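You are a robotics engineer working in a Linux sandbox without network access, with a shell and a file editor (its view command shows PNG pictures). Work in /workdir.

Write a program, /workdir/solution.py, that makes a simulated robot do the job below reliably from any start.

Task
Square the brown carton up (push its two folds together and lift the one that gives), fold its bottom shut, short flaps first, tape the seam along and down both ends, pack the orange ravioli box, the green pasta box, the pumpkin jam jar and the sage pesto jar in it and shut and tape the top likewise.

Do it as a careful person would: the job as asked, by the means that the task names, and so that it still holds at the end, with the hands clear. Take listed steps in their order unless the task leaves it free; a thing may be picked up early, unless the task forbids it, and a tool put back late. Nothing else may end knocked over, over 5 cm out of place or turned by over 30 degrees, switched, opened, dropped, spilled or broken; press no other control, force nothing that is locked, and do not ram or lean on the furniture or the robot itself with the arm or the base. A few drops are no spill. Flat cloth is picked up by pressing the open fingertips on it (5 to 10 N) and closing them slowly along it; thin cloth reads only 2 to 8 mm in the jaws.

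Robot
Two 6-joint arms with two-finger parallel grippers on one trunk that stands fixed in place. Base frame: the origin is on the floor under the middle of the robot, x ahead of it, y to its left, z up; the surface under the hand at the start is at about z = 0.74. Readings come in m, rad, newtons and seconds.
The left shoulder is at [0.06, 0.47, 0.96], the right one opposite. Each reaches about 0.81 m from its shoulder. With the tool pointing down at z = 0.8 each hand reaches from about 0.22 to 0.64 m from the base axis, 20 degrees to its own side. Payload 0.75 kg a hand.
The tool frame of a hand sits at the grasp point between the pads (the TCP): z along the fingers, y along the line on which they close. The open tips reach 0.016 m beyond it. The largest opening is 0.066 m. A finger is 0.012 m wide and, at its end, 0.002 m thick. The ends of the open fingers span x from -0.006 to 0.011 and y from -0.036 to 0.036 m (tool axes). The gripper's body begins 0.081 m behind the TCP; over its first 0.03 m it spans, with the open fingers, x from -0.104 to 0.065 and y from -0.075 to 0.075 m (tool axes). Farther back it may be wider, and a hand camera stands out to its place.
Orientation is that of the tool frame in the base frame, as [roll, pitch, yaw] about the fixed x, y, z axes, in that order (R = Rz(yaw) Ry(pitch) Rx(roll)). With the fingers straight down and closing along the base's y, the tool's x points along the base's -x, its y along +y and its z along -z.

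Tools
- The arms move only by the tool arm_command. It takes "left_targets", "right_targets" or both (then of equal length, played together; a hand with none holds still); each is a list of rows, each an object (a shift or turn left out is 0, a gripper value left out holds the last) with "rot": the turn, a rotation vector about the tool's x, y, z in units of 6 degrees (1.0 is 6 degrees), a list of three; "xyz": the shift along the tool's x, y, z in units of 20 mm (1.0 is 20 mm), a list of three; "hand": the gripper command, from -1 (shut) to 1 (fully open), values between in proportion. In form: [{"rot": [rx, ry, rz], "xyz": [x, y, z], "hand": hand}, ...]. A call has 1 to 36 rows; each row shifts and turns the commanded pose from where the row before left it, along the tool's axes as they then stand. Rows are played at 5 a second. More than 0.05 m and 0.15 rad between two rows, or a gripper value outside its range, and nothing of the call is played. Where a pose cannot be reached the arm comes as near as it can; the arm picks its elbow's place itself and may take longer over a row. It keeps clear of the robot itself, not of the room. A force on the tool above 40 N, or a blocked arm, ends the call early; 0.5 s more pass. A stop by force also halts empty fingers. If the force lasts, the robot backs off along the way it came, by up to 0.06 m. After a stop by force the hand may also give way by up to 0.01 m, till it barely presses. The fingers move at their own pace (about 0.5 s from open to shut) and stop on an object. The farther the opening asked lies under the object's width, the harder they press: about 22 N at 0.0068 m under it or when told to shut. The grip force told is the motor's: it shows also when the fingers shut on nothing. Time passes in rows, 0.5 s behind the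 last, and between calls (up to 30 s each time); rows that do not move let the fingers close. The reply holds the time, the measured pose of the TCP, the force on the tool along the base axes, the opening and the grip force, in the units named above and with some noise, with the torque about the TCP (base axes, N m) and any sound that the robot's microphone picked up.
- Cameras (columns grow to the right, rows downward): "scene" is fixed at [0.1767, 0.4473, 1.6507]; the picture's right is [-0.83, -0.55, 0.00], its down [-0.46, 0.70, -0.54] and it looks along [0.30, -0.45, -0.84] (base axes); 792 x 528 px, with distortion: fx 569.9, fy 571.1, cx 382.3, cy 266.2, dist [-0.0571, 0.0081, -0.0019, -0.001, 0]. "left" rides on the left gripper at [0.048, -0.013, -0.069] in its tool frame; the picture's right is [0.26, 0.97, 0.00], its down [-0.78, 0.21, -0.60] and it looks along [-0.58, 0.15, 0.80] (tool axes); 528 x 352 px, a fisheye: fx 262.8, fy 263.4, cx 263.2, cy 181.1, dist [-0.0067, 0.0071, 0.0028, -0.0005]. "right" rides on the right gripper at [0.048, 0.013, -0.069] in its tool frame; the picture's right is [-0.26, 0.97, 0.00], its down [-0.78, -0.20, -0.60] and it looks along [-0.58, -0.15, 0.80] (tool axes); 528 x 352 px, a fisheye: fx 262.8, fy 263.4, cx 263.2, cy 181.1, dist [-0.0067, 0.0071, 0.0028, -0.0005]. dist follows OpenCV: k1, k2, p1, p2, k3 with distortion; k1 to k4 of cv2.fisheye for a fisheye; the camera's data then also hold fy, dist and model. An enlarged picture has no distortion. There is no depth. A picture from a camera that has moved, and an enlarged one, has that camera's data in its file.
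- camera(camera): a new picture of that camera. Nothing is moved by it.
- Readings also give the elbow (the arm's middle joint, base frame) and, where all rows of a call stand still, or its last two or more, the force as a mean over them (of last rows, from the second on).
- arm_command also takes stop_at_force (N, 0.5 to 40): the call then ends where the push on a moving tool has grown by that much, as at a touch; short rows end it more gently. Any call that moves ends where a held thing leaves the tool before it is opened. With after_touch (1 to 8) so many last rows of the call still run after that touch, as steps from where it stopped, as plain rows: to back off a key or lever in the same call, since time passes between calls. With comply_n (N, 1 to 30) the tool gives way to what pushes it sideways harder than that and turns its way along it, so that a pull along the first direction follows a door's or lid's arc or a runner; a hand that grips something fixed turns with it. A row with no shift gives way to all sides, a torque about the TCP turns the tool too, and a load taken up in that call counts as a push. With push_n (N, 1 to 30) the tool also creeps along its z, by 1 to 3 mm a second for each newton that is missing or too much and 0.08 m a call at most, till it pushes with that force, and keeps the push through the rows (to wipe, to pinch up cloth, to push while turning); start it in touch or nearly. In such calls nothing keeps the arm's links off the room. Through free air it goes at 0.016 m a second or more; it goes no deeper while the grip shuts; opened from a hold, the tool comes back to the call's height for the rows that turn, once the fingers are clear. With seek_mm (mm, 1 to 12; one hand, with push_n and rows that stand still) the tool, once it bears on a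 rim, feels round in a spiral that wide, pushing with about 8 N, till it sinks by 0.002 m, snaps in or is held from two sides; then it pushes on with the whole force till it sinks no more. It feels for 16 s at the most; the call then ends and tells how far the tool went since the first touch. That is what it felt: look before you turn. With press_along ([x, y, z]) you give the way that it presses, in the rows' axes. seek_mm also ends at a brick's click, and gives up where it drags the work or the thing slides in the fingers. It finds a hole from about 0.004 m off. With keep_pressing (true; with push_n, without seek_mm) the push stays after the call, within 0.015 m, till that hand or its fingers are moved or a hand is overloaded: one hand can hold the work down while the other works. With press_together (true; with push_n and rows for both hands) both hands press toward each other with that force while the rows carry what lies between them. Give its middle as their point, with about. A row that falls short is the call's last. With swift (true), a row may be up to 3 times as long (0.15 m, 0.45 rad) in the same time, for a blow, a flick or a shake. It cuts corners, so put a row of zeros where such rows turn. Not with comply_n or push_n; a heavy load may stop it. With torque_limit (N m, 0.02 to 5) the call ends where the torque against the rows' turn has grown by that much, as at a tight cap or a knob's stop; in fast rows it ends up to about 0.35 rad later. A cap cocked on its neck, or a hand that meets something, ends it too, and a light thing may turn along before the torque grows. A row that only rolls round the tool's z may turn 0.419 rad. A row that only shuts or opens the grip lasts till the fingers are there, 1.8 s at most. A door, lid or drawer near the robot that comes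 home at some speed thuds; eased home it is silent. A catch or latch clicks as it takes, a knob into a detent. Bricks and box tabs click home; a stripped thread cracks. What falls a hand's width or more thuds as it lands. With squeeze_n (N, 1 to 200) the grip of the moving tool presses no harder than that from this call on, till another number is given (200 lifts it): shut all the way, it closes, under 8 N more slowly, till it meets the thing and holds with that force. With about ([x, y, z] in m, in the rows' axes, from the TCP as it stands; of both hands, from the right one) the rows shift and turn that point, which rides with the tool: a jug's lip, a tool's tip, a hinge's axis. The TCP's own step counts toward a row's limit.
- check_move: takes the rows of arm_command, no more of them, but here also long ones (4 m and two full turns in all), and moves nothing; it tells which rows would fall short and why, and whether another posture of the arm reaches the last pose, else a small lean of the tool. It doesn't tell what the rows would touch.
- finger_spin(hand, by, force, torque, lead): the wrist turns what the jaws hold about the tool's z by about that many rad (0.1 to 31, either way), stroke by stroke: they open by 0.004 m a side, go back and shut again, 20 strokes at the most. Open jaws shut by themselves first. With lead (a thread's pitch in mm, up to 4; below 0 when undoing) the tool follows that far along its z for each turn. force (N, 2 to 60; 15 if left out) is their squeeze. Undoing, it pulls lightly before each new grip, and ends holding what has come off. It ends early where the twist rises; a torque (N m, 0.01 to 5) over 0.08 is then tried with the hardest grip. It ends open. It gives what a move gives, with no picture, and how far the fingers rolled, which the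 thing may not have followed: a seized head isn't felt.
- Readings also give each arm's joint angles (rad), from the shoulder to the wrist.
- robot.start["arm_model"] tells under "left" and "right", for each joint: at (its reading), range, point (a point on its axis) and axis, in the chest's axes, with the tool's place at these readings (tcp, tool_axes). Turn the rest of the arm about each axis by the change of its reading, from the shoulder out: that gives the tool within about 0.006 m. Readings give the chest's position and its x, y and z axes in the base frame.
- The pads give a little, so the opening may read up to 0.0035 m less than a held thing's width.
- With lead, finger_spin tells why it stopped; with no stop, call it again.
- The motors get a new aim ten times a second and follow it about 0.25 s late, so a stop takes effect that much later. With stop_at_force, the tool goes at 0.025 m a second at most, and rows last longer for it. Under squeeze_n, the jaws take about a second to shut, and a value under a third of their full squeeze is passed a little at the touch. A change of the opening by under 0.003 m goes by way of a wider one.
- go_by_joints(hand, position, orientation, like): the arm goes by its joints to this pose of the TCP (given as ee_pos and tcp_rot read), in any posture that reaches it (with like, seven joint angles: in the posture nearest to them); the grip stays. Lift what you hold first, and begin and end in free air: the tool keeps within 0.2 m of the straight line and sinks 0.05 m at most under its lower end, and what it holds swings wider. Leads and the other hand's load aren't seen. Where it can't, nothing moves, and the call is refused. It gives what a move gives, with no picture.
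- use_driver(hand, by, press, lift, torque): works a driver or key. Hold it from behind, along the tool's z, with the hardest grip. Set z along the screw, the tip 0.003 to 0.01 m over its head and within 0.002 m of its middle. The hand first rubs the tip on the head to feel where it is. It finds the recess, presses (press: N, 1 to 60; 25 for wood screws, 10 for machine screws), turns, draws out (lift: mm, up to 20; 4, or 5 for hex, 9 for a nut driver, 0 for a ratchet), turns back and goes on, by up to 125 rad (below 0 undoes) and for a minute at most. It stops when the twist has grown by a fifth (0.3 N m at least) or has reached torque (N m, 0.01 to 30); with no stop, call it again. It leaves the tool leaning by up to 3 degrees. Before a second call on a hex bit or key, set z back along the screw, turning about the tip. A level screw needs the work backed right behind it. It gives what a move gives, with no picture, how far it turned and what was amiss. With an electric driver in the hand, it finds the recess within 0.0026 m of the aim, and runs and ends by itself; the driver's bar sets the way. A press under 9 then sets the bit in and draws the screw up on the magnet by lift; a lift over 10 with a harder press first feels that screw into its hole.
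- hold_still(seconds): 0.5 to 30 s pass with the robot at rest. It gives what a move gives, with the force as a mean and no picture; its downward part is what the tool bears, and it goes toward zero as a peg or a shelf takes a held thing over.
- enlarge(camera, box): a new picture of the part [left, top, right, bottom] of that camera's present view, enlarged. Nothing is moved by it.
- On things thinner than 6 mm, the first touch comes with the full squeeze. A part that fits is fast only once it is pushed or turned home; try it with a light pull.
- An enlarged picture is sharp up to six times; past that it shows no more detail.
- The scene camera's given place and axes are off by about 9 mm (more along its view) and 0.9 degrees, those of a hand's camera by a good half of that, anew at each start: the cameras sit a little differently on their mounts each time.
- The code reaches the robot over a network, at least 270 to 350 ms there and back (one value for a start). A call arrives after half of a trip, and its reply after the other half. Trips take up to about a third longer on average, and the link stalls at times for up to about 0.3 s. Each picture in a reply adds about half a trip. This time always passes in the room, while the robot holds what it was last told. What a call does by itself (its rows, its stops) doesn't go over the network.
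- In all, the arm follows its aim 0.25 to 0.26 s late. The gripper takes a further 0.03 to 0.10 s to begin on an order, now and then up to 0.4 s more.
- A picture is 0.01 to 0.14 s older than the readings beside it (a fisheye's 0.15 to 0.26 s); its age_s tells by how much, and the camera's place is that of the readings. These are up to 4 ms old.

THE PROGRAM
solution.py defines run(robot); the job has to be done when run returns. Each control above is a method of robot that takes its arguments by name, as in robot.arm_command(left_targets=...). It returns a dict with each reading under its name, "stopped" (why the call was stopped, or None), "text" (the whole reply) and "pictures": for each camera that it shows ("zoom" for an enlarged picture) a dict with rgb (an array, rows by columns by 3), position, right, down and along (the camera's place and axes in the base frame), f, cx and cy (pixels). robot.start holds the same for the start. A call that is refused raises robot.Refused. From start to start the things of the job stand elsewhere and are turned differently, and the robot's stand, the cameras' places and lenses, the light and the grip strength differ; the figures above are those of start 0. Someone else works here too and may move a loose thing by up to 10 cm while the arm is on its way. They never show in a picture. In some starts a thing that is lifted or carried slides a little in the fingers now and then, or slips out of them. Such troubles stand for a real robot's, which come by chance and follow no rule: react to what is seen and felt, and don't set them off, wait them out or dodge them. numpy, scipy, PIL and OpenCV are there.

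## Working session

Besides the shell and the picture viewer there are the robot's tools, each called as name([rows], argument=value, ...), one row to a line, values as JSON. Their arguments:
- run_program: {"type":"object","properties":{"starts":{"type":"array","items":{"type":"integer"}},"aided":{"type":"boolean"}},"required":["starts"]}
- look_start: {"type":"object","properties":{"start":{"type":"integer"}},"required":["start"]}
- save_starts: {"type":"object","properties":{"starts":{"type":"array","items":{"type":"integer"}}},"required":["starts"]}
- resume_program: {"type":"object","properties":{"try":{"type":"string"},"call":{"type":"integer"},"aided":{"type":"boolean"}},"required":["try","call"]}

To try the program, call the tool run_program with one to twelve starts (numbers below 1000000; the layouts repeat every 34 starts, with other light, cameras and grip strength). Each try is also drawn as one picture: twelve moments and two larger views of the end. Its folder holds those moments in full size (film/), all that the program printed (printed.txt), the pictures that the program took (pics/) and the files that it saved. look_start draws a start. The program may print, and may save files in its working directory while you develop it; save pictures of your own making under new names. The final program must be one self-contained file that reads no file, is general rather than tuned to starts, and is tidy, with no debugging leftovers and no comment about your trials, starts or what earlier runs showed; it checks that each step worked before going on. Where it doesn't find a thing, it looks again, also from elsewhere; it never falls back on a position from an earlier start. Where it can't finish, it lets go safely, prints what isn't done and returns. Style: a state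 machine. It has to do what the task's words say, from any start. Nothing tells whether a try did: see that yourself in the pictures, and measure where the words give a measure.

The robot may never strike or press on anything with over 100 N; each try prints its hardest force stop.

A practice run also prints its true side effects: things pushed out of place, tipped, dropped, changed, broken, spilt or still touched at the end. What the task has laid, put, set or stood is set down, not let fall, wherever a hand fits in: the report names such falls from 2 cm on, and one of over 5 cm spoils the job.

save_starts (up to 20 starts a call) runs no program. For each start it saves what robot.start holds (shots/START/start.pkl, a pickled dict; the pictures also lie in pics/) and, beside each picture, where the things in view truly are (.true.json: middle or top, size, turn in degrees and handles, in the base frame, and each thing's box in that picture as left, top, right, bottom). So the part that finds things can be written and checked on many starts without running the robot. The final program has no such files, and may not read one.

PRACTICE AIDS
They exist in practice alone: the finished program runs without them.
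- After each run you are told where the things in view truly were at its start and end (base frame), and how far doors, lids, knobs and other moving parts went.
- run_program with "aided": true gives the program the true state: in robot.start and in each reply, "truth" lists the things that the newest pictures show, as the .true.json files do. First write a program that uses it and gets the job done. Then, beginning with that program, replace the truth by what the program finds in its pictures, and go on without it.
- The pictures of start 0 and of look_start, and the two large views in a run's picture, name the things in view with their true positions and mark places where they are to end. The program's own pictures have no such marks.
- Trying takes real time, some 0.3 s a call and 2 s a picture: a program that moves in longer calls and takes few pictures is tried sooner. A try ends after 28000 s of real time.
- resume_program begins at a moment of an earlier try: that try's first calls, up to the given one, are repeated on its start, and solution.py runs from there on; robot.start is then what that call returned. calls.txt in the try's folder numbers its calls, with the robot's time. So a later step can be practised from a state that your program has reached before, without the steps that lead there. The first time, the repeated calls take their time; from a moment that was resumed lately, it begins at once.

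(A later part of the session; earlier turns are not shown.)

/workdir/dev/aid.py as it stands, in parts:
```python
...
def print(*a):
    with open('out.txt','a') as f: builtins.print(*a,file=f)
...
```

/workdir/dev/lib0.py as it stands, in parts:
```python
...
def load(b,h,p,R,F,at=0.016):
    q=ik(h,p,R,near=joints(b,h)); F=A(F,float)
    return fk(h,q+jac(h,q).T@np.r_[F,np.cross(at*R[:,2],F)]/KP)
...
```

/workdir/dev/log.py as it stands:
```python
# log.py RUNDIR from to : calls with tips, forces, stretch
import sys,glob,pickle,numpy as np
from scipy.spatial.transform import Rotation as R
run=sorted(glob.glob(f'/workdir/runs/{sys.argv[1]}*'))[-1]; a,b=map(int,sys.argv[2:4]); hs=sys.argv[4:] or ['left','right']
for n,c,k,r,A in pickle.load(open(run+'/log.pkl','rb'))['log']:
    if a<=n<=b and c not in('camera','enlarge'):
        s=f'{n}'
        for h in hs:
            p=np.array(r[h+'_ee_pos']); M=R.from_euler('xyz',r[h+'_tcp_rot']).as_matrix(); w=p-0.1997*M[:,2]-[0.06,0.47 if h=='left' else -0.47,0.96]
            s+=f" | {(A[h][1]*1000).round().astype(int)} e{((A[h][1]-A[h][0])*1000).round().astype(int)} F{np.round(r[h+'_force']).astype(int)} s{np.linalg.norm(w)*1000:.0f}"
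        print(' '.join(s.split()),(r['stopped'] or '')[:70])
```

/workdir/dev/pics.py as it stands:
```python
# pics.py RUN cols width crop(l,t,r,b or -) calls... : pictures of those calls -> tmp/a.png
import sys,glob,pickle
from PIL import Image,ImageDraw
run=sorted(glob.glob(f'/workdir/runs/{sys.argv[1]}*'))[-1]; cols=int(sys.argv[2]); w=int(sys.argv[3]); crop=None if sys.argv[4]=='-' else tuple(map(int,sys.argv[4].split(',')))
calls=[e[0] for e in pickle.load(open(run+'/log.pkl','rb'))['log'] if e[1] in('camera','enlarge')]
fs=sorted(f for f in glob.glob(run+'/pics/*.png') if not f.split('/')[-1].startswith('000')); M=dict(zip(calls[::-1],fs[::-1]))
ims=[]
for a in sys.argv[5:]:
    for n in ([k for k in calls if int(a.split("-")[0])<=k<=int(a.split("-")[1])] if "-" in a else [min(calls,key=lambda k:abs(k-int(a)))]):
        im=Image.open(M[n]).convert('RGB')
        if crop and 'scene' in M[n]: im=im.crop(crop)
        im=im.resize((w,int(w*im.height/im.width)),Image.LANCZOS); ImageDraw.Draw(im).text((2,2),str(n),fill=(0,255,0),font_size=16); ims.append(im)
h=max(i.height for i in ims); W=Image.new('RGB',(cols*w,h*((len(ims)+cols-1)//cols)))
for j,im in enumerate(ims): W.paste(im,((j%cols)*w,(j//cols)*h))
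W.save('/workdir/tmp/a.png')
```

View /workdir/tmp/a.png

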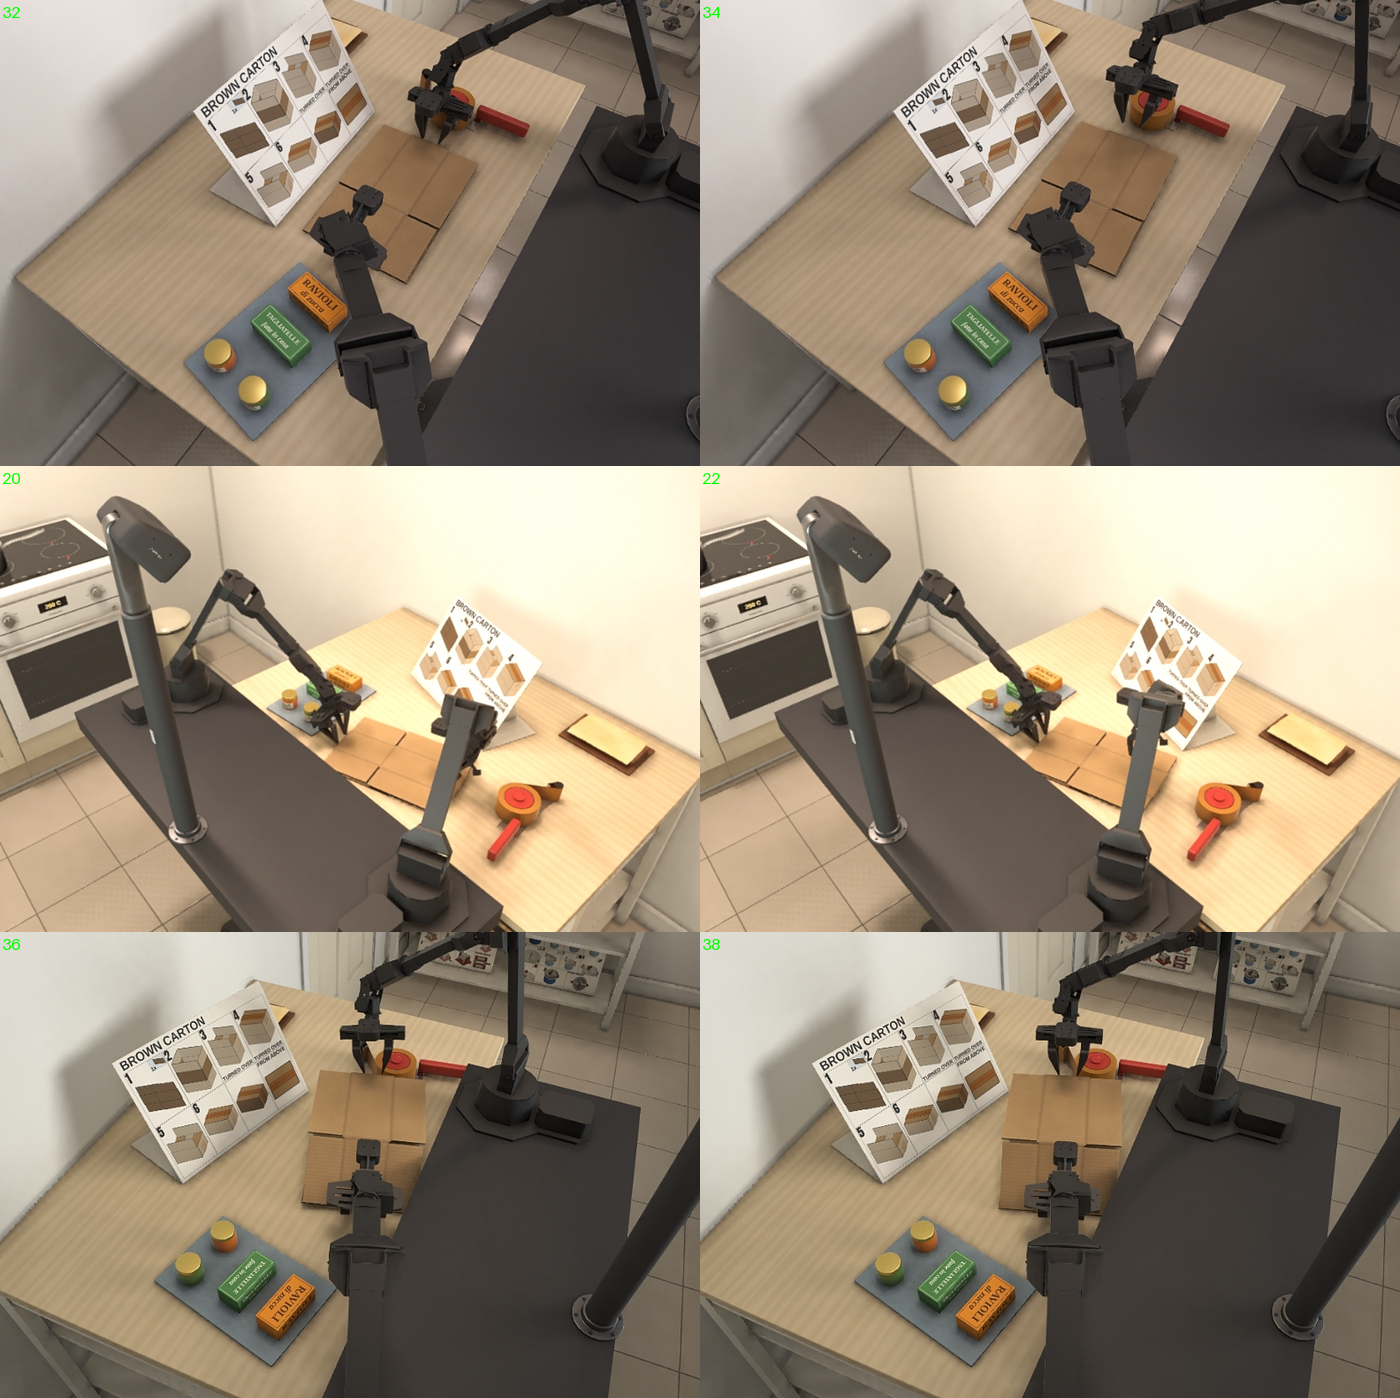

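```bash
cd /workdir && cat > o <<'E'
#!/bin/bash
# o RUN [from-pattern] [lines] [width]
for d in runs/$1*; do echo "--- $d"; tr -s ' ' < $d/out.txt | sed 's/\[ /[/g; s/\. / /g; s/\.\]/]/g; s/ e \[.*//; s/the force on the tool passed its limit at//; s/(the readings.*//; s/stopped in //' | awk -v p="${2:-.}" '$0~p{f=1} f' | grep -v "survey done\|draw_near done\|goal .0 0 0\|^ ! [0-9]* ..heard: rip.. $" | cut -c1-${4:-130} | head -${3:-30}; done
E
./o 053_start9 "stand_up done" 75
```

```text
--- runs/053_start9
== stand_up done [60] 187s bbf=2 lw=74 | [379 -148 869] 12 t92
 carton [372 -150 866] 12 off [-9 10 1] -3 lw=74 
[70] pinched 3 lw=76 | [372 -149 867] 10 t90
[73] pushed lw=105 | [379 -186 867] 10 t90
[75] left off lw=104 | [379 -184 867] 10 t89
== true_up done [76] 211s lw=104 | [379 -184 867] 10 t89
 carton [381 -184 866] 11 off [8 -13 1] -1 lw=99 
== true_up done [81] 215s lw=99 | [381 -184 866] 11 t90
 carton [381 -184 866] 11 off [0 0 1] 0 lw=99 
[89] pinched 3 lw=98 | [385 -186 866] 11 t90
[92] down | [396 -141 867] 42 t90
 carton [396 -142 866] 42 off [16 -12 1] -3 
== line_up done [98] 238s | [396 -142 866] 42 t90
[105] squared lbf=60 rbf=69 | [395 -141 866] 43 t90
[109] bent btf=2 lbf=136 lw=88 rbf=142 | [395 -138 866] 42 t90
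== fold_short_flaps done [111] 289s btf=2 lbf=136 lw=88 rbf=142 | [395 -138 866] 42 t90
 carton [394 -144 866] 42 off [-3 -2 1] -1 lbf=82 lw=87 rbf=86 
[127] folded bbf=26 ftf=4 lw=88 | [392 -143 866] 42 t90
== fold_long_flaps done [129] 321s bbf=26 ftf=4 lw=88 | [392 -143 866] 42 t90
 carton [392 -139 866] 40 off [-1 5 1] -1 bbf=22 fbf=53 lbf=88 lw=88 rbf=86 
 gun [0 0 0] 0 0
[145] gun up 22 bbf=22 fbf=53 lbf=88 rbf=86 | [393 -139 866] 40 t90
== fetch_gun done [145] 347s bbf=22 fbf=53 lbf=88 rbf=86 | [393 -139 866] 40 t90
== hold_flaps done [151] 360s bbf=22 fbf=53 lbf=88 rbf=86 | [393 -139 866] 40 t90
 hold [131 47 142]
 hold [131 38 143]
[175] [-126, -48, -20] False False 0 75.0 [-5 19 18] roller [-28 -128 -46] rake -18 tw -171,89 slip [15 -13 0] F[4 -6 -6] [402 -11
[189] [-126, -22, -20] False False 0 75.0 [-10 19 -8] roller [-34 -127 -46] rake -20 tw -161,87 slip [16 -12 2] F[7 -8 -2] [402 -1
[208] [-94, 12, 18] False False 0 120.0 [-9 6 -2] roller [-19 -102 8] rake 17 tw 9,93 slip [0 -2 3] F[11 1 8] [404 -118 866] 34 t9
 ! 210 [] row 1 (left hand): the held thing left the tool; the commanded pose is now the 
[223] [-58, 12, 18] False False 0 120.0 [-10 5 -9] roller [-17 -62 0] rake 17 tw 13,91 slip [0 -1 3] F[0 0 -1] [408 -123 866] 27 t
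[240] [-22, 12, 18] False False 0 120.0 [-12 -4 -14] roller [-19 -32 -5] rake 18 tw 16,91 slip [-1 1 2] F[1 1 5] [405 -128 868] 26
== tape_start done [242] 476s bbf=22 fbf=34 lbf=86 rbf=86 | [407 -128 867] 25 t89
 ! 243 [] row 4 (left hand): the held thing left the tool; the commanded pose is now the 
 ! 246 [] row 2 (left hand):  40 N 
 ! 247 [] row 8 (left hand):  40 N 
== hold_beside done [247] 487s bbf=22 fbf=34 lbf=86 rbf=86 | [407 -128 867] 25 t89
[263] [18, 12, 28] False False 0 120.0 [3 -4 4] roller [-46 33 25] rake 24 tw 52,96 slip [-5 -29 11] F[13 -6 5] [454 -179 867] -6 
 ! 265 [] row 3 (right hand):  40 N (the reading
 ! 266 [] row 7 (right hand): the arm was blocked; the commanded pose is now the measured
 ! 267 [] row 8 (right hand): the arm was blocked; the commanded pose is now the measured
 ! 268 [] row 8 (right hand): the arm was blocked; the commanded pose is now the measured
 ! 269 [] row 8 (right hand): the arm was blocked; the commanded pose is now the measured
 ! 270 [] row 7 (right hand): the arm was blocked; the commanded pose is now the measured
 ! 271 [] row 7 (right hand): the arm was blocked; the commanded pose is now the measured
 ! 272 [] row 7 (right hand): the arm was blocked; the commanded pose is now the measured
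 ! 273 [] row 7 (right hand): the arm was blocked; the commanded pose is now the measured
 ! 274 [] row 7 (right hand): the arm was blocked; the commanded pose is now the measured
 ! 275 [] row 7 (right hand): the arm was blocked; the commanded pose is now the measured
 ! 276 [] row 7 (right hand): the arm was blocked; the commanded pose is now the measured
 ! 277 [] row 7 (right hand): the arm was blocked; the commanded pose is now the measured
[278] [58, 12, 38] False False 0 120.0 [4 -24 9] roller [-68 33 -7] rake 25 tw 53,102 slip [-4 -19 29] F[1 2 2] [469 -164 889] -9 
 ! 279 [] row 4 (right hand):  40 N (the reading
 ! 280 [] row 4 (right hand):  40 N (the reading
 ! 281 [] row 6 (right hand):  40 N (the reading
 ! 282 [] row 5 (right hand):  40 N (the reading
[293] [96, 12, 48] False False 0 120.0 [-1 22 10] roller [-80 38 32] rake 47 tw 68,89 slip [8 -99 23] F[11 -5 7] [432 -181 907] -2
 ! 296 ['heard: thud'] row 5 (right hand): the held thing left the tool; the commanded pose is now the
[313] [126, -14, 70] False False 0 75.0 [-8 -23 3] bbf=20 fbf=16 lbf=83 rbf=85 | [448 -156 892] -10 t74
[330] [126, -44, 70] False False 0 75.0 [-6 -17 -1] bbf=20 fbf=16 lbf=83 rbf=85 | [448 -156 892] -10 t74
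== tape_end done [331] 608s bbf=20 fbf=16 lbf=83 rbf=85 | [448 -156 892] -10 t74
[333] cut bbf=20 fbf=16 lbf=83 rbf=85 | [448 -156 892] -10 t74
== cut done [333] 611s bbf=20 fbf=16 lbf=83 rbf=85 | [448 -156 892] -10 t74
[338] over bbf=21 fbf=27 lbf=83 rbf=85 | [488 -180 866] 9 t90
[342] nose bbf=21 fbf=27 lbf=83 rbf=85 | [488 -180 866] 9 t90
[344] laid bbf=21 fbf=27 lbf=83 rbf=85 | [488 -180 866] 9 t90
 gun [-216 353 334] -51 87
 carton [488 -180 866] 9 off [96 -40 1] -31 bbf=21 fbf=27 lbf=83 rbf=85 
== return_gun done [354] 652s bbf=21 fbf=27 lbf=83 rbf=85 | [488 -180 866] 9 t90
 carton [488 -180 866] 9 off [0 0 1] 0 bbf=21 fbf=27 lbf=83 rbf=85 
[364] clamped 1 bbf=21 fbf=28 lbf=83 rbf=85 | [490 -184 868] 6 t90
[368] slid bbf=21 fbf=28 lbf=83 rbf=85 | [414 -193 866] 6 t90
 carton [414 -192 866] 6 off [28 3 1] -2 bbf=21 fbf=28 lbf=83 rbf=85 
[382] clamped 4 [-12 33 7] [7 -23 -7] fbf=28 lbf=83 rbf=85 | [416 -196 867] 7 t90
[384] rolled 241 fbf=28 lbf=83 rbf=85 | [388 -200 948] 6 t55
```

```bash
cd /workdir && ./o 053_start5 "stand_up done" 200 150 | grep -v "^==" | awk 'NR<46 || NR>85' | cut -c1-140
```

```text
--- runs/053_start5
 carton [308 -96 866] 9 off [-22 63 1] -6 lw=80 
[86] pinched 2 lw=80 | [302 -95 867] 7 t90
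[89] pushed bbf=-2 lw=103 | [308 -124 867] 8 t90
[91] left off bbf=-2 lw=91 | [304 -109 867] 7 t90
 carton [303 -109 866] 7 off [-6 0 1] -2 lw=91 
 carton [303 -109 866] 7 off [0 0 1] 0 lw=91 
[105] pinched 2 fbf=2 lw=91 | [298 -112 866] 5 t90
[108] down | [325 -128 869] 42 t90
 carton [324 -127 866] 42 off [-7 3 1] -3 
[119] squared lbf=68 lw=87 rbf=63 | [326 -133 866] 42 t90
[123] bent lbf=140 lw=88 rbf=136 | [324 -128 866] 41 t90
 carton [317 -124 866] 41 off [-7 3 1] -1 lbf=84 lw=88 rbf=82 
[140] folded lw=92 | [317 -120 866] 40 t90
 carton [317 -125 866] 40 off [0 -1 1] -2 bbf=53 fbf=53 ftf=2 lbf=88 lw=91 rbf=88 
 gun [0 -1 0] 0 0
[158] gun up 22 bbf=53 fbf=53 ftf=2 rbf=88 | ? t90
 hold [137 26 143]
 hold [140 47 138]
[188] [-126, -48, -20] True False 0 75.0 [-7 11 3] roller [5 -126 -39] rake -18 tw 148,94 slip [-19 -10 5] F[9 -9 -4] [320 -122 866] 40 t90
[198] [-126, -22, -20] True False 0 60.0 [-5 9 0] roller [4 -126 -15] rake -19 tw 152,94 slip [-17 -7 3] F[3 -5 -7] [320 -122 866] 40 t90
[207] [-94, 12, 18] True False 0 0 [3 -1 5] roller [-7 -103 13] rake 20 tw 3,92 slip [8 -5 2] F[3 2 8] [320 -122 866] 40 t90
[214] [-58, 12, 18] True False 0 15.0 [5 0 6] roller [-5 -67 13] rake 20 tw 3,92 slip [9 -6 2] F[4 3 6] [320 -122 866] 40 t90
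[220] [-22, 12, 18] True False 0 0 [5 0 6] roller [-4 -32 13] rake 20 tw 3,92 slip [9 -7 2] F[6 4 8] [320 -122 866] 40 t90
[232] [18, 12, 28] True False 0 0 [5 -1 7] roller [-5 -2 12] rake 31 tw 1,92 slip [13 -7 3] F[3 4 6] [316 -118 866] 39 t90
[238] [58, 12, 38] True False 0 0 [5 -1 6] roller [-4 38 11] rake 41 tw 1,91 slip [14 -6 6] F[4 5 5] [316 -118 866] 39 t90
[245] [96, 12, 48] True False 0 15.0 [3 -2 5] roller [-3 74 11] rake 51 tw 0,91 slip [12 -5 9] F[4 5 1] [316 -118 866] 39 t90
 ! 252 ['heard: snap, rip'] 
[253] [126, -14, 70] True True 14 0 [-1 24 -8] roller [-6 130 -33] rake 67 tw 10,94 slip [15 5 8] F[7 27 -5] [316 -118 866] 39 t90
[263] [126, -44, 70] True False 6 0 [-2 21 0] roller [-8 130 -60] rake 64 tw 10,95 slip [13 11 8] F[9 27 -6] [316 -118 866] 39 t90
 ! 265 ['heard: snap'] 
[266] cut roller [-8 172 124] rake 15 tw 19,98 slip [7 6 0] F[0 0 -10] [316 -118 866] 39 t90
[271] over | ? t90
[275] nose | [316 -119 866] 39 t90
[277] laid | ? t90
 gun [7 -4 0] -1 0
 carton [316 -118 866] 39 off [-1 7 1] 0 lw=91 
 carton [316 -118 866] 39 off [0 0 1] 0 lw=91 
[296] clamped -2 lw=91 | [316 -120 866] 36 t90
[300] slid lw=91 | [379 -214 866] 4 t90
 carton [379 -214 866] 4 off [-6 0 1] -4 lw=91 
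[314] clamped -4 [-6 22 -0] [10 -16 -6] lw=91 | [380 -217 869] 3 t90
[316] rolled 220 lw=91 | [368 -220 936] 5 t54
[318] rolled 217 lw=91 | [374 -226 898] 12 t6
[320] rolled 224 lw=91 | [400 -220 882] 9 t65
[610] bent ftf=-54 ltf=132 lw=91 rtf=123 | [361 -109 792] 43 t90
 carton [360 -109 792] 43 off [0 1 -2] 0 btf=-68 ftf=-54 ltf=79 lw=91 rtf=76 
[623] held 48 btf=-68 ltf=90 lw=91 rtf=87 | [362 -114 792] 45 t90
[632] far btf=-68 ftf=90 ltf=93 lw=90 rtf=90 | [362 -114 792] 45 t90
[643] near btf=78 ftf=90 ltf=90 lw=90 rtf=90 | [366 -108 792] 47 t90
 carton [366 -108 792] 47 off [6 2 -2] 4 btf=35 ftf=51 ltf=87 rtf=87 
 gun [8 -4 0] -1 0
[661] gun up 22 btf=35 rtf=87 | [366 -108 792] 47 t90
 hold [146 26 135]
 hold [135 41 143]
[690] [-126, -48, -20] False False 0 75.0 [-10 21 0] roller [8 -128 -48] rake -16 tw 145,93 slip [-15 -21 5] F[8 -11 -7] [357 -116 792] 52 t
[703] [-126, -22, -20] False False 0 75.0 [-5 14 3] roller [12 -128 -16] rake -17 tw 142,94 slip [-14 -13 5] F[10 -13 -5] [357 -116 792] 52 
[722] [-94, 12, 18] False False 0 120.0 [4 -1 5] roller [1 -102 11] rake 19 tw -2,93 slip [12 -1 2] F[7 0 19] [356 -115 792] 51 t90
[738] [-58, 12, 18] False False 0 120.0 [2 -2 6] roller [-1 -68 12] rake 20 tw -3,92 slip [14 -2 1] F[1 -1 16] [356 -115 792] 51 t90
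[753] [-22, 12, 18] False False 0 120.0 [5 -1 6] roller [7 -33 12] rake 19 tw -2,93 slip [13 -3 2] F[9 2 21] [356 -115 792] 51 t90
[775] [18, 12, 28] False False 0 120.0 [6 0 3] roller [2 -8 11] rake 33 tw -3,92 slip [21 -15 3] F[-2 1 13] [356 -112 792] 50 t90
[792] [58, 12, 38] False False 0 120.0 [0 1 -3] roller [-4 27 10] rake 45 tw -5,91 slip [24 -20 4] F[3 4 10] [356 -112 792] 50 t90
[808] [96, 12, 48] False False 0 120.0 [5 8 -6] roller [6 70 10] rake 54 tw -4,91 slip [24 -20 7] F[-2 -2 9] [356 -112 792] 50 t90
[826] [126, -14, 70] False False 0 75.0 [-6 -1 6] roller [-1 131 -41] rake 63 tw -10,95 slip [22 31 -1] F[0 9 -2] [367 -120 792] 52 t90
[836] [126, -44, 70] True False 2 0 [-4 10 -7] roller [6 128 -65] rake 68 tw -7,91 slip [21 10 7] F[0 4 -4] [367 -120 792] 52 t90
 ! 838 ['heard: snap'] 
[839] cut roller [15 179 94] rake 21 tw -10,89 slip [15 2 7] F[17 12 4] [367 -120 792] 52 t90
[845] over btf=34 rtf=87 | [366 -120 792] 52 t90
[848] nose btf=34 ftf=51 ltf=87 rtf=87 | [366 -120 792] 52 t90
[850] laid btf=34 ftf=51 ltf=87 rtf=87 | [366 -120 792] 52 t90
 gun [11 -3 0] -3 0
 carton [367 -120 792] 52 off [1 -13 -2] 5 btf=34 ftf=51 ltf=87 rtf=87 
```

```bash
cd /workdir && ./o 053_start24 "stand_up done" 200 150 | grep -v "^==" | cut -c1-125
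```

```text
--- runs/053_start24
 carton [396 -141 866] 13 off [-4 19 1] -2 lw=77 
[82] pinched 2 lw=78 | [396 -140 867] 10 t90
[85] pushed lw=102 | [403 -170 868] 11 t89
[87] left off lw=99 | [402 -167 868] 11 t89
 carton [405 -166 866] 11 off [7 -9 1] -1 lw=97 
 carton [405 -166 866] 11 off [0 0 1] 0 lw=97 
[101] pinched 3 lw=97 | [404 -168 866] 11 t90
[104] down lw=91 | [410 -138 867] 42 t90
 carton [410 -138 866] 42 off [9 -9 1] -3 lw=91 
[117] squared bbf=-6 fbf=-2 lbf=43 lw=84 rbf=62 | [418 -158 866] 44 t90
[121] bent lbf=142 lw=88 rbf=138 | [408 -145 867] 43 t90
 carton [396 -138 866] 43 off [-13 1 1] 1 lbf=85 rbf=84 
[139] folded btf=-2 ftf=5 lw=92 | [392 -135 866] 41 t90
 carton [398 -133 866] 41 off [2 5 1] -3 bbf=53 fbf=53 lbf=88 lw=91 rbf=88 
 gun [0 -1 0] 0 0
[157] gun up 22 fbf=53 rbf=88 | ? t90
 hold [182 44 54]
 hold [134 38 150]
[189] [-126, -48, -20] False False 0 75.0 [-12 18 1] roller [-10 -126 -59] rake -16 tw 175,91 slip [1 -21 5] F[7 -9 -6] [400 
[201] [-126, -22, -20] True False 0 75.0 [-4 9 2] roller [2 -126 -29] rake -17 tw 154,92 slip [-4 -12 9] F[9 -9 -5] [400 -131
[213] [-94, 12, 18] True False 0 30.0 [1 -2 6] roller [4 -94 13] rake 18 tw 9,96 slip [-2 3 7] F[3 0 5] [400 -131 866] 40 t90
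[218] [-58, 12, 18] True False 6 0 [3 1 6] roller [5 -56 13] rake 18 tw 7,94 slip [-2 3 7] F[10 2 7] [400 -131 866] 40 t90
[224] [-22, 12, 18] True False 0 0 [2 0 6] roller [4 -22 13] rake 19 tw 8,95 slip [-1 2 7] F[9 4 10] [400 -130 866] 40 t90
[238] [18, 12, 28] True False 0 15.0 [3 -4 7] roller [5 11 13] rake 29 tw 6,94 slip [-1 4 7] F[3 3 5] [397 -128 866] 40 t90
[244] [58, 12, 38] True False 6 0 [-1 -5 7] roller [0 49 12] rake 39 tw 3,94 slip [0 4 6] F[11 9 5] [397 -128 866] 40 t90
[252] [96, 12, 48] True False 0 0 [3 -6 6] roller [4 83 12] rake 50 tw 4,94 slip [0 3 7] F[7 10 6] [397 -128 866] 40 t90
 ! 266 ['heard: snap, rip'] 
[267] [126, -14, 70] True True 0 15.0 [-1 6 -3] roller [0 129 -31] rake 65 tw 6,96 slip [-1 14 5] F[6 13 -5] [397 -128 866] 4
[284] [126, -44, 70] False False 0 75.0 [-11 -7 6] roller [-9 129 -67] rake 62 tw 1,97 slip [-1 30 1] F[-12 -12 -4] [400 -132
 ! 286 ['heard: snap'] 
[287] cut roller [-6 201 103] rake 12 tw 19,99 slip [-2 30 1] F[1 3 -7] [401 -132 866] 42 t90
[292] over | ? t90
[297] nose | ? t90
[299] laid | ? t90
 gun [18 -1 0] -2 0
 carton [401 -132 866] 42 off [3 1 1] 1 lw=91 
 carton [401 -132 866] 42 off [0 0 1] 0 lw=91 
[317] clamped -4 lw=91 | [398 -136 866] 39 t90
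[321] slid lw=91 | [384 -214 866] 5 t90
 carton [382 -212 866] 5 off [-3 3 1] -3 lw=91 
[335] clamped -3 [-8 22 7] [9 -13 -7] lw=91 | [382 -211 867] 4 t90
[337] rolled 222 lw=91 | [370 -207 927] 3 t55
[339] rolled 227 lw=90 | [376 -212 892] 0 t8
[341] rolled 230 lw=90 | [399 -216 875] -4 t66
[343] rolled 225 lw=90 | [406 -212 798] -3 t92
 carton [408 -212 792] -2 off [23 3 -2] -10 lw=90 
[359] spread btf=-65 ftf=-99 ltf=2 lw=90 | [389 -209 793] 9 t90
 carton [384 -209 793] 10 off [-24 3 -1] 11 btf=-36 ftf=-58 lw=90 
 carton [384 -209 793] 10 off [0 0 -1] 0 btf=-36 ftf=-58 lw=90 
[382] gripped 51 btf=-36 ftf=-58 lw=90 | [385 -209 792] 9 t90
[383] relay [360 10 760] 190.0 btf=-36 ftf=-58 lw=90 | [385 -209 792] 9 t90
 carton [384 -209 793] 10 off [0 0 -1] 0 btf=-36 ftf=-58 lw=90 
[409] gripped 51 btf=-36 ftf=-58 lw=90 | [384 -209 793] 10 t90
 ! 411 ['heard: thud'] row 6 (right hand): the held thing left the tool; the commanded pose is now the
[414] out btf=-36 ftf=-58 lw=90 | [386 -212 793] 9 t90
 carton [386 -212 793] 9 off [1 -3 -1] -1 btf=-36 ftf=-58 lw=90 
 ! 430 [] row 2 (left hand):  40 N 
 ! 432 [] row 3 (left hand):  40 N 
 ! 433 [] row 7 (left hand):  40 N 
[435] gripped 0 btf=-36 ftf=-58 ltf=5 lw=90 | [402 -215 792] 10 t90
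 ! 436 ["left hand out of reach, approached as far as the arm can: row 1 (row 1: the arm can't take that pose from this postu
 carton [430 -200 792] 6 off [45 11 -2] -3 btf=-36 ftf=-58 lw=90 
MOVED [4 -5 0]
 ! 452 [] row 2 (left hand):  40 N 
MOVED [23 -16 0]
 ! 457 [] row 5 (left hand):  40 N 
[459] gripped 0 btf=-35 ftf=-58 lw=90 | [477 -231 792] 4 t90
 ! 460 ["left hand out of reach, approached as far as the arm can: row 1 (row 1: the arm can't take that pose from this postu
 carton [477 -232 793] 4 off [46 -31 -1] -2 btf=-35 ftf=-58 lw=90 
[482] gripped 40 btf=-35 ftf=-58 lw=90 | [477 -231 792] 4 t90
 carton [477 -232 793] 4 off [0 0 -1] 0 btf=-35 ftf=-58 lw=90 
[505] gripped 40 btf=-35 ftf=-58 lw=90 | [477 -231 792] 4 t90
 carton [477 -232 793] 4 off [0 0 -1] 0 btf=-35 ftf=-58 lw=90 
[529] gripped 39 btf=-35 ftf=-58 lw=90 | [477 -231 792] 4 t90
 carton [477 -232 793] 4 off [0 0 -1] 0 btf=-35 ftf=-58 lw=90 
TROUBLE no success with: orange ravioli box
```

```bash
cd /workdir && ./o 053_start5 "stand_up done" 200 150 | grep -v "^==" | awk 'NR>=46 && NR<=85' | cut -c1-135 | grep -v "off .0 0\|gripped 5[01]"; ./o 053_start27 "stand_up done" 200 150 | grep -v "^==" | cut -c1-135 | head -52
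```

```text
[322] rolled 224 lw=91 | [408 -214 802] 7 t92
 carton [410 -212 792] 9 off [25 2 -2] 1 lw=91 
[338] spread btf=-116 ftf=-92 lw=91 | [416 -208 792] 11 t90
 carton [415 -208 792] 10 off [5 4 -2] 1 btf=-69 ftf=-54 lw=91 
[362] relay [360 10 760] 3.0 btf=-69 ftf=-54 lw=91 | [415 -208 792] 10 t90
[396] in btf=-69 ftf=-54 lw=91 | [415 -208 792] 10 t90
[399] out btf=-68 ftf=-54 lw=91 or[1 71 -25]t0 | [415 -208 792] 10 t90
[416] gripped 52 btf=-68 ftf=-54 lw=91 | [415 -208 792] 10 t90
[417] relay [360 10 760] 3.0 btf=-68 ftf=-54 lw=91 | [415 -208 792] 10 t90
[439] gripped 43 btf=-68 ftf=-54 lw=91 | [415 -208 792] 10 t90
[462] gripped 52 btf=-68 ftf=-54 lw=91 | [415 -208 792] 10 t90
[469] in btf=-68 ftf=-54 lw=91 | [415 -208 792] 10 t90
[472] out btf=-68 ftf=-54 or[1 71 -25]t0 gr[-9 -76 -25]t0 | [415 -208 792] 10 t90
MOVED [-12 54 0]
[489] gripped 49 btf=-68 ftf=-54 lw=91 | [415 -208 792] 10 t90
[490] relay [360 10 764] 36.0 btf=-68 ftf=-54 lw=91 | [415 -208 792] 10 t90
[518] gripped 48 btf=-68 ftf=-54 lw=91 | [415 -208 792] 10 t90
[525] in ftf=-54 lw=91 | [415 -208 792] 10 t90
[528] out btf=-68 ftf=-54 lw=91 or[1 71 -25]t0 gr[-9 -76 -25]t0 pu[28 -2 -25]t0 | [415 -208 792] 10 t90
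[545] gripped 49 btf=-68 ftf=-54 lw=91 | [415 -208 792] 10 t90
[546] relay [360 10 764] 33.0 btf=-68 ftf=-54 lw=91 | [415 -208 792] 10 t90
[570] gripped 47 btf=-68 ftf=-54 lw=91 | [415 -208 792] 10 t90
[578] in btf=-68 ftf=-54 lw=91 | [415 -208 792] 10 t90
[581] out btf=-68 ftf=-54 lw=91 or[1 71 -25]t0 gr[-9 -76 -25]t0 pu[28 -2 -25]t0 sa[-34 0 -25]t0 | [415 -208 792] 10 t90
[590] clamped -4 ftf=-54 lw=91 | [415 -208 792] 7 t90
[594] slid btf=-68 lw=91 | [362 -110 792] 42 t90
 carton [360 -110 792] 42 off [30 20 -2] -3 btf=-68 ftf=-54 lw=91 
[606] squared btf=-68 ftf=-54 ltf=68 lw=91 rtf=52 | [360 -110 792] 42 t90
--- runs/053_start27
 carton [374 -132 866] 14 off [-7 28 1] -1 lw=76 
[72] pinched 2 lw=76 | [370 -134 866] 14 t90
[75] pushed lw=101 | [377 -167 867] 15 t90
[77] left off lw=92 | [374 -156 867] 15 t90
 carton [374 -156 866] 15 off [-2 -7 1] 1 lw=92 
 carton [374 -156 866] 15 off [0 0 1] 0 lw=92 
[91] pinched 2 | [374 -160 866] 15 t90
[94] down | [383 -132 867] 45 t90
 carton [383 -131 866] 45 off [3 -1 1] 0 
[107] squared lbf=59 lw=88 rbf=60 | [386 -134 866] 46 t90
[111] bent lbf=137 rbf=138 | [386 -132 866] 46 t90
 carton [382 -132 866] 46 off [-1 -1 1] 1 lbf=83 rbf=84 
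[129] folded bbf=87 ftf=4 lw=92 | [380 -130 866] 45 t90
 carton [382 -133 866] 45 off [0 -2 1] -1 bbf=51 fbf=53 ftf=2 lbf=88 rbf=88 
 gun [0 0 0] 0 0
[147] gun up 22 fbf=53 ftf=2 rbf=88 | ? t90
 hold [155 29 121]
 hold [135 34 144]
[174] [-126, -48, -20] True False 0 60.0 [-4 7 1] roller [-5 -126 -47] rake -19 tw 167,92 slip [-6 -4 0] F[6 -10 -5] [382 -130 867] 47 
[184] [-126, -22, -20] True False 0 60.0 [-5 8 1] roller [-6 -125 -21] rake -19 tw 163,93 slip [-6 -4 1] F[7 -9 -3] [382 -130 867] 47 t
[196] [-94, 12, 18] True False 0 30.0 [1 -1 5] roller [-8 -100 14] rake 19 tw 2,92 slip [4 -1 0] F[2 0 3] [382 -128 866] 47 t90
[202] [-58, 12, 18] True False 6 0 [2 2 5] roller [-6 -61 14] rake 19 tw -0,91 slip [5 -1 0] F[11 1 3] [382 -128 866] 47 t90
[209] [-22, 12, 18] True False 0 0 [2 1 5] roller [-4 -26 14] rake 19 tw 2,91 slip [4 -1 1] F[6 3 6] [382 -128 866] 47 t90
[221] [18, 12, 28] True False 2 0 [2 -6 6] roller [-3 -1 13] rake 31 tw 1,90 slip [6 -2 2] F[7 5 6] [378 -126 866] 46 t90
[228] [58, 12, 38] True False 0 0 [2 -4 5] roller [-2 40 13] rake 40 tw 0,91 slip [7 -2 3] F[3 3 5] [378 -126 866] 46 t90
[233] [96, 12, 48] True False 2 0 [3 -1 5] roller [0 80 13] rake 50 tw -0,91 slip [7 -3 4] F[4 5 3] [378 -126 866] 46 t90
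 ! 242 ['heard: snap, rip'] 
[243] [126, -14, 70] True True 6 0 [1 16 -4] roller [-1 128 -27] rake 69 tw -1,91 slip [7 6 4] F[12 20 -4] [378 -126 866] 46 t90
[260] [126, -44, 70] False False 0 75.0 [-10 -4 -5] roller [-5 130 -67] rake 66 tw -6,89 slip [5 18 1] F[2 10 -8] [387 -136 866] 49 t90
 ! 262 [] row 4 (right hand):  40 N (the reading
[263] cut roller [1 169 -88] rake 60 tw -4,88 slip [6 17 0] F[-1 -3 -3] [387 -136 866] 49 t90
 ! 267 [] row 4 (right hand):  40 N (the reading
 ! 268 ['heard: snap'] 
[269] over | [607 -392 866] -267 t90
[274] nose | [612 -382 866] 90 t90
[276] laid | [612 -382 866] 90 t90
 gun [5 1 0] 1 0
carton unseen
carton unseen
[296] clamped -15 | [612 -382 866] 90 t90
[300] slid | [612 -382 866] 90 t90
carton unseen
[314] clamped -12 [-3 6 -1] [7 -3 -6] | [612 -382 866] 90 t90
[316] rolled 188 | [612 -382 866] 90 t90
[318] rolled 185 | [612 -382 866] 90 t90
[320] rolled 182 | [660 -376 886] 88 t90
[322] rolled 179 btf=6 ftf=-5 | [632 -366 866] 89 t90
 ! 323 [] row 2 (right hand):  43 N (the reading
carton unseen
[336] spread | [636 -370 866] 89 t90
carton unseen
```

```bash
cd /workdir && python3 dev/log.py 053_start27 256 268 right; python3 - <<'E'
import pickle,numpy as np
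for n,c,k,r,A in pickle.load(open('/workdir/runs/053_start27/log.pkl','rb'))['log']:
    if n in(233,242,259,261,262,267): print(n,np.round(r['right_joint angles'],2),np.round(r['right_ee_pos'],3),r['stopped'])
E
python3 dev/pics.py 053_start27 2 760 - 243 260 263 269
```

```text
256 | [287 -45 867] e[-7 0 -8] F[-4 2 -9] s571 
257 | [287 -47 868] e[-6 -2 -8] F[-7 16 -8] s571 
258 | [290 -52 870] e[-4 -8 -6] F[-5 10 -8] s571 
259 | [290 -55 871] e[ -4 -10 -5] F[-6 9 -8] s571 
261 | [272 -26 876] e[-1 -2 1] F[ 3 -20 -3] s587 
262 | [266 -24 849] e[ 8 -14 -191] F[ 1 -2 -3] s583 stopped in row 4 (right hand): the force on the tool passed its limit 
264 | [266 -24 849] e[0 0 0] F[ 2 -3 -3] s583 
265 | [266 -24 849] e[ 0 -1 0] F[ 0 -3 -3] s583 
266 | [265 -24 848] e[-1 -1 -1] F[ 0 -3 -3] s583 
267 | [261 -30 888] e[ -5 -7 -112] F[ 3 -16 -5] s584 stopped in row 4 (right hand): the force on the tool passed its limit 
268 | [ 371 -554 1073] e[-5 -1 -9] F[10 -3 1] s464 Traceback (most recent call last):
  File "<stdin>", line 3, in <module>
KeyError: 'right_joint angles'
```

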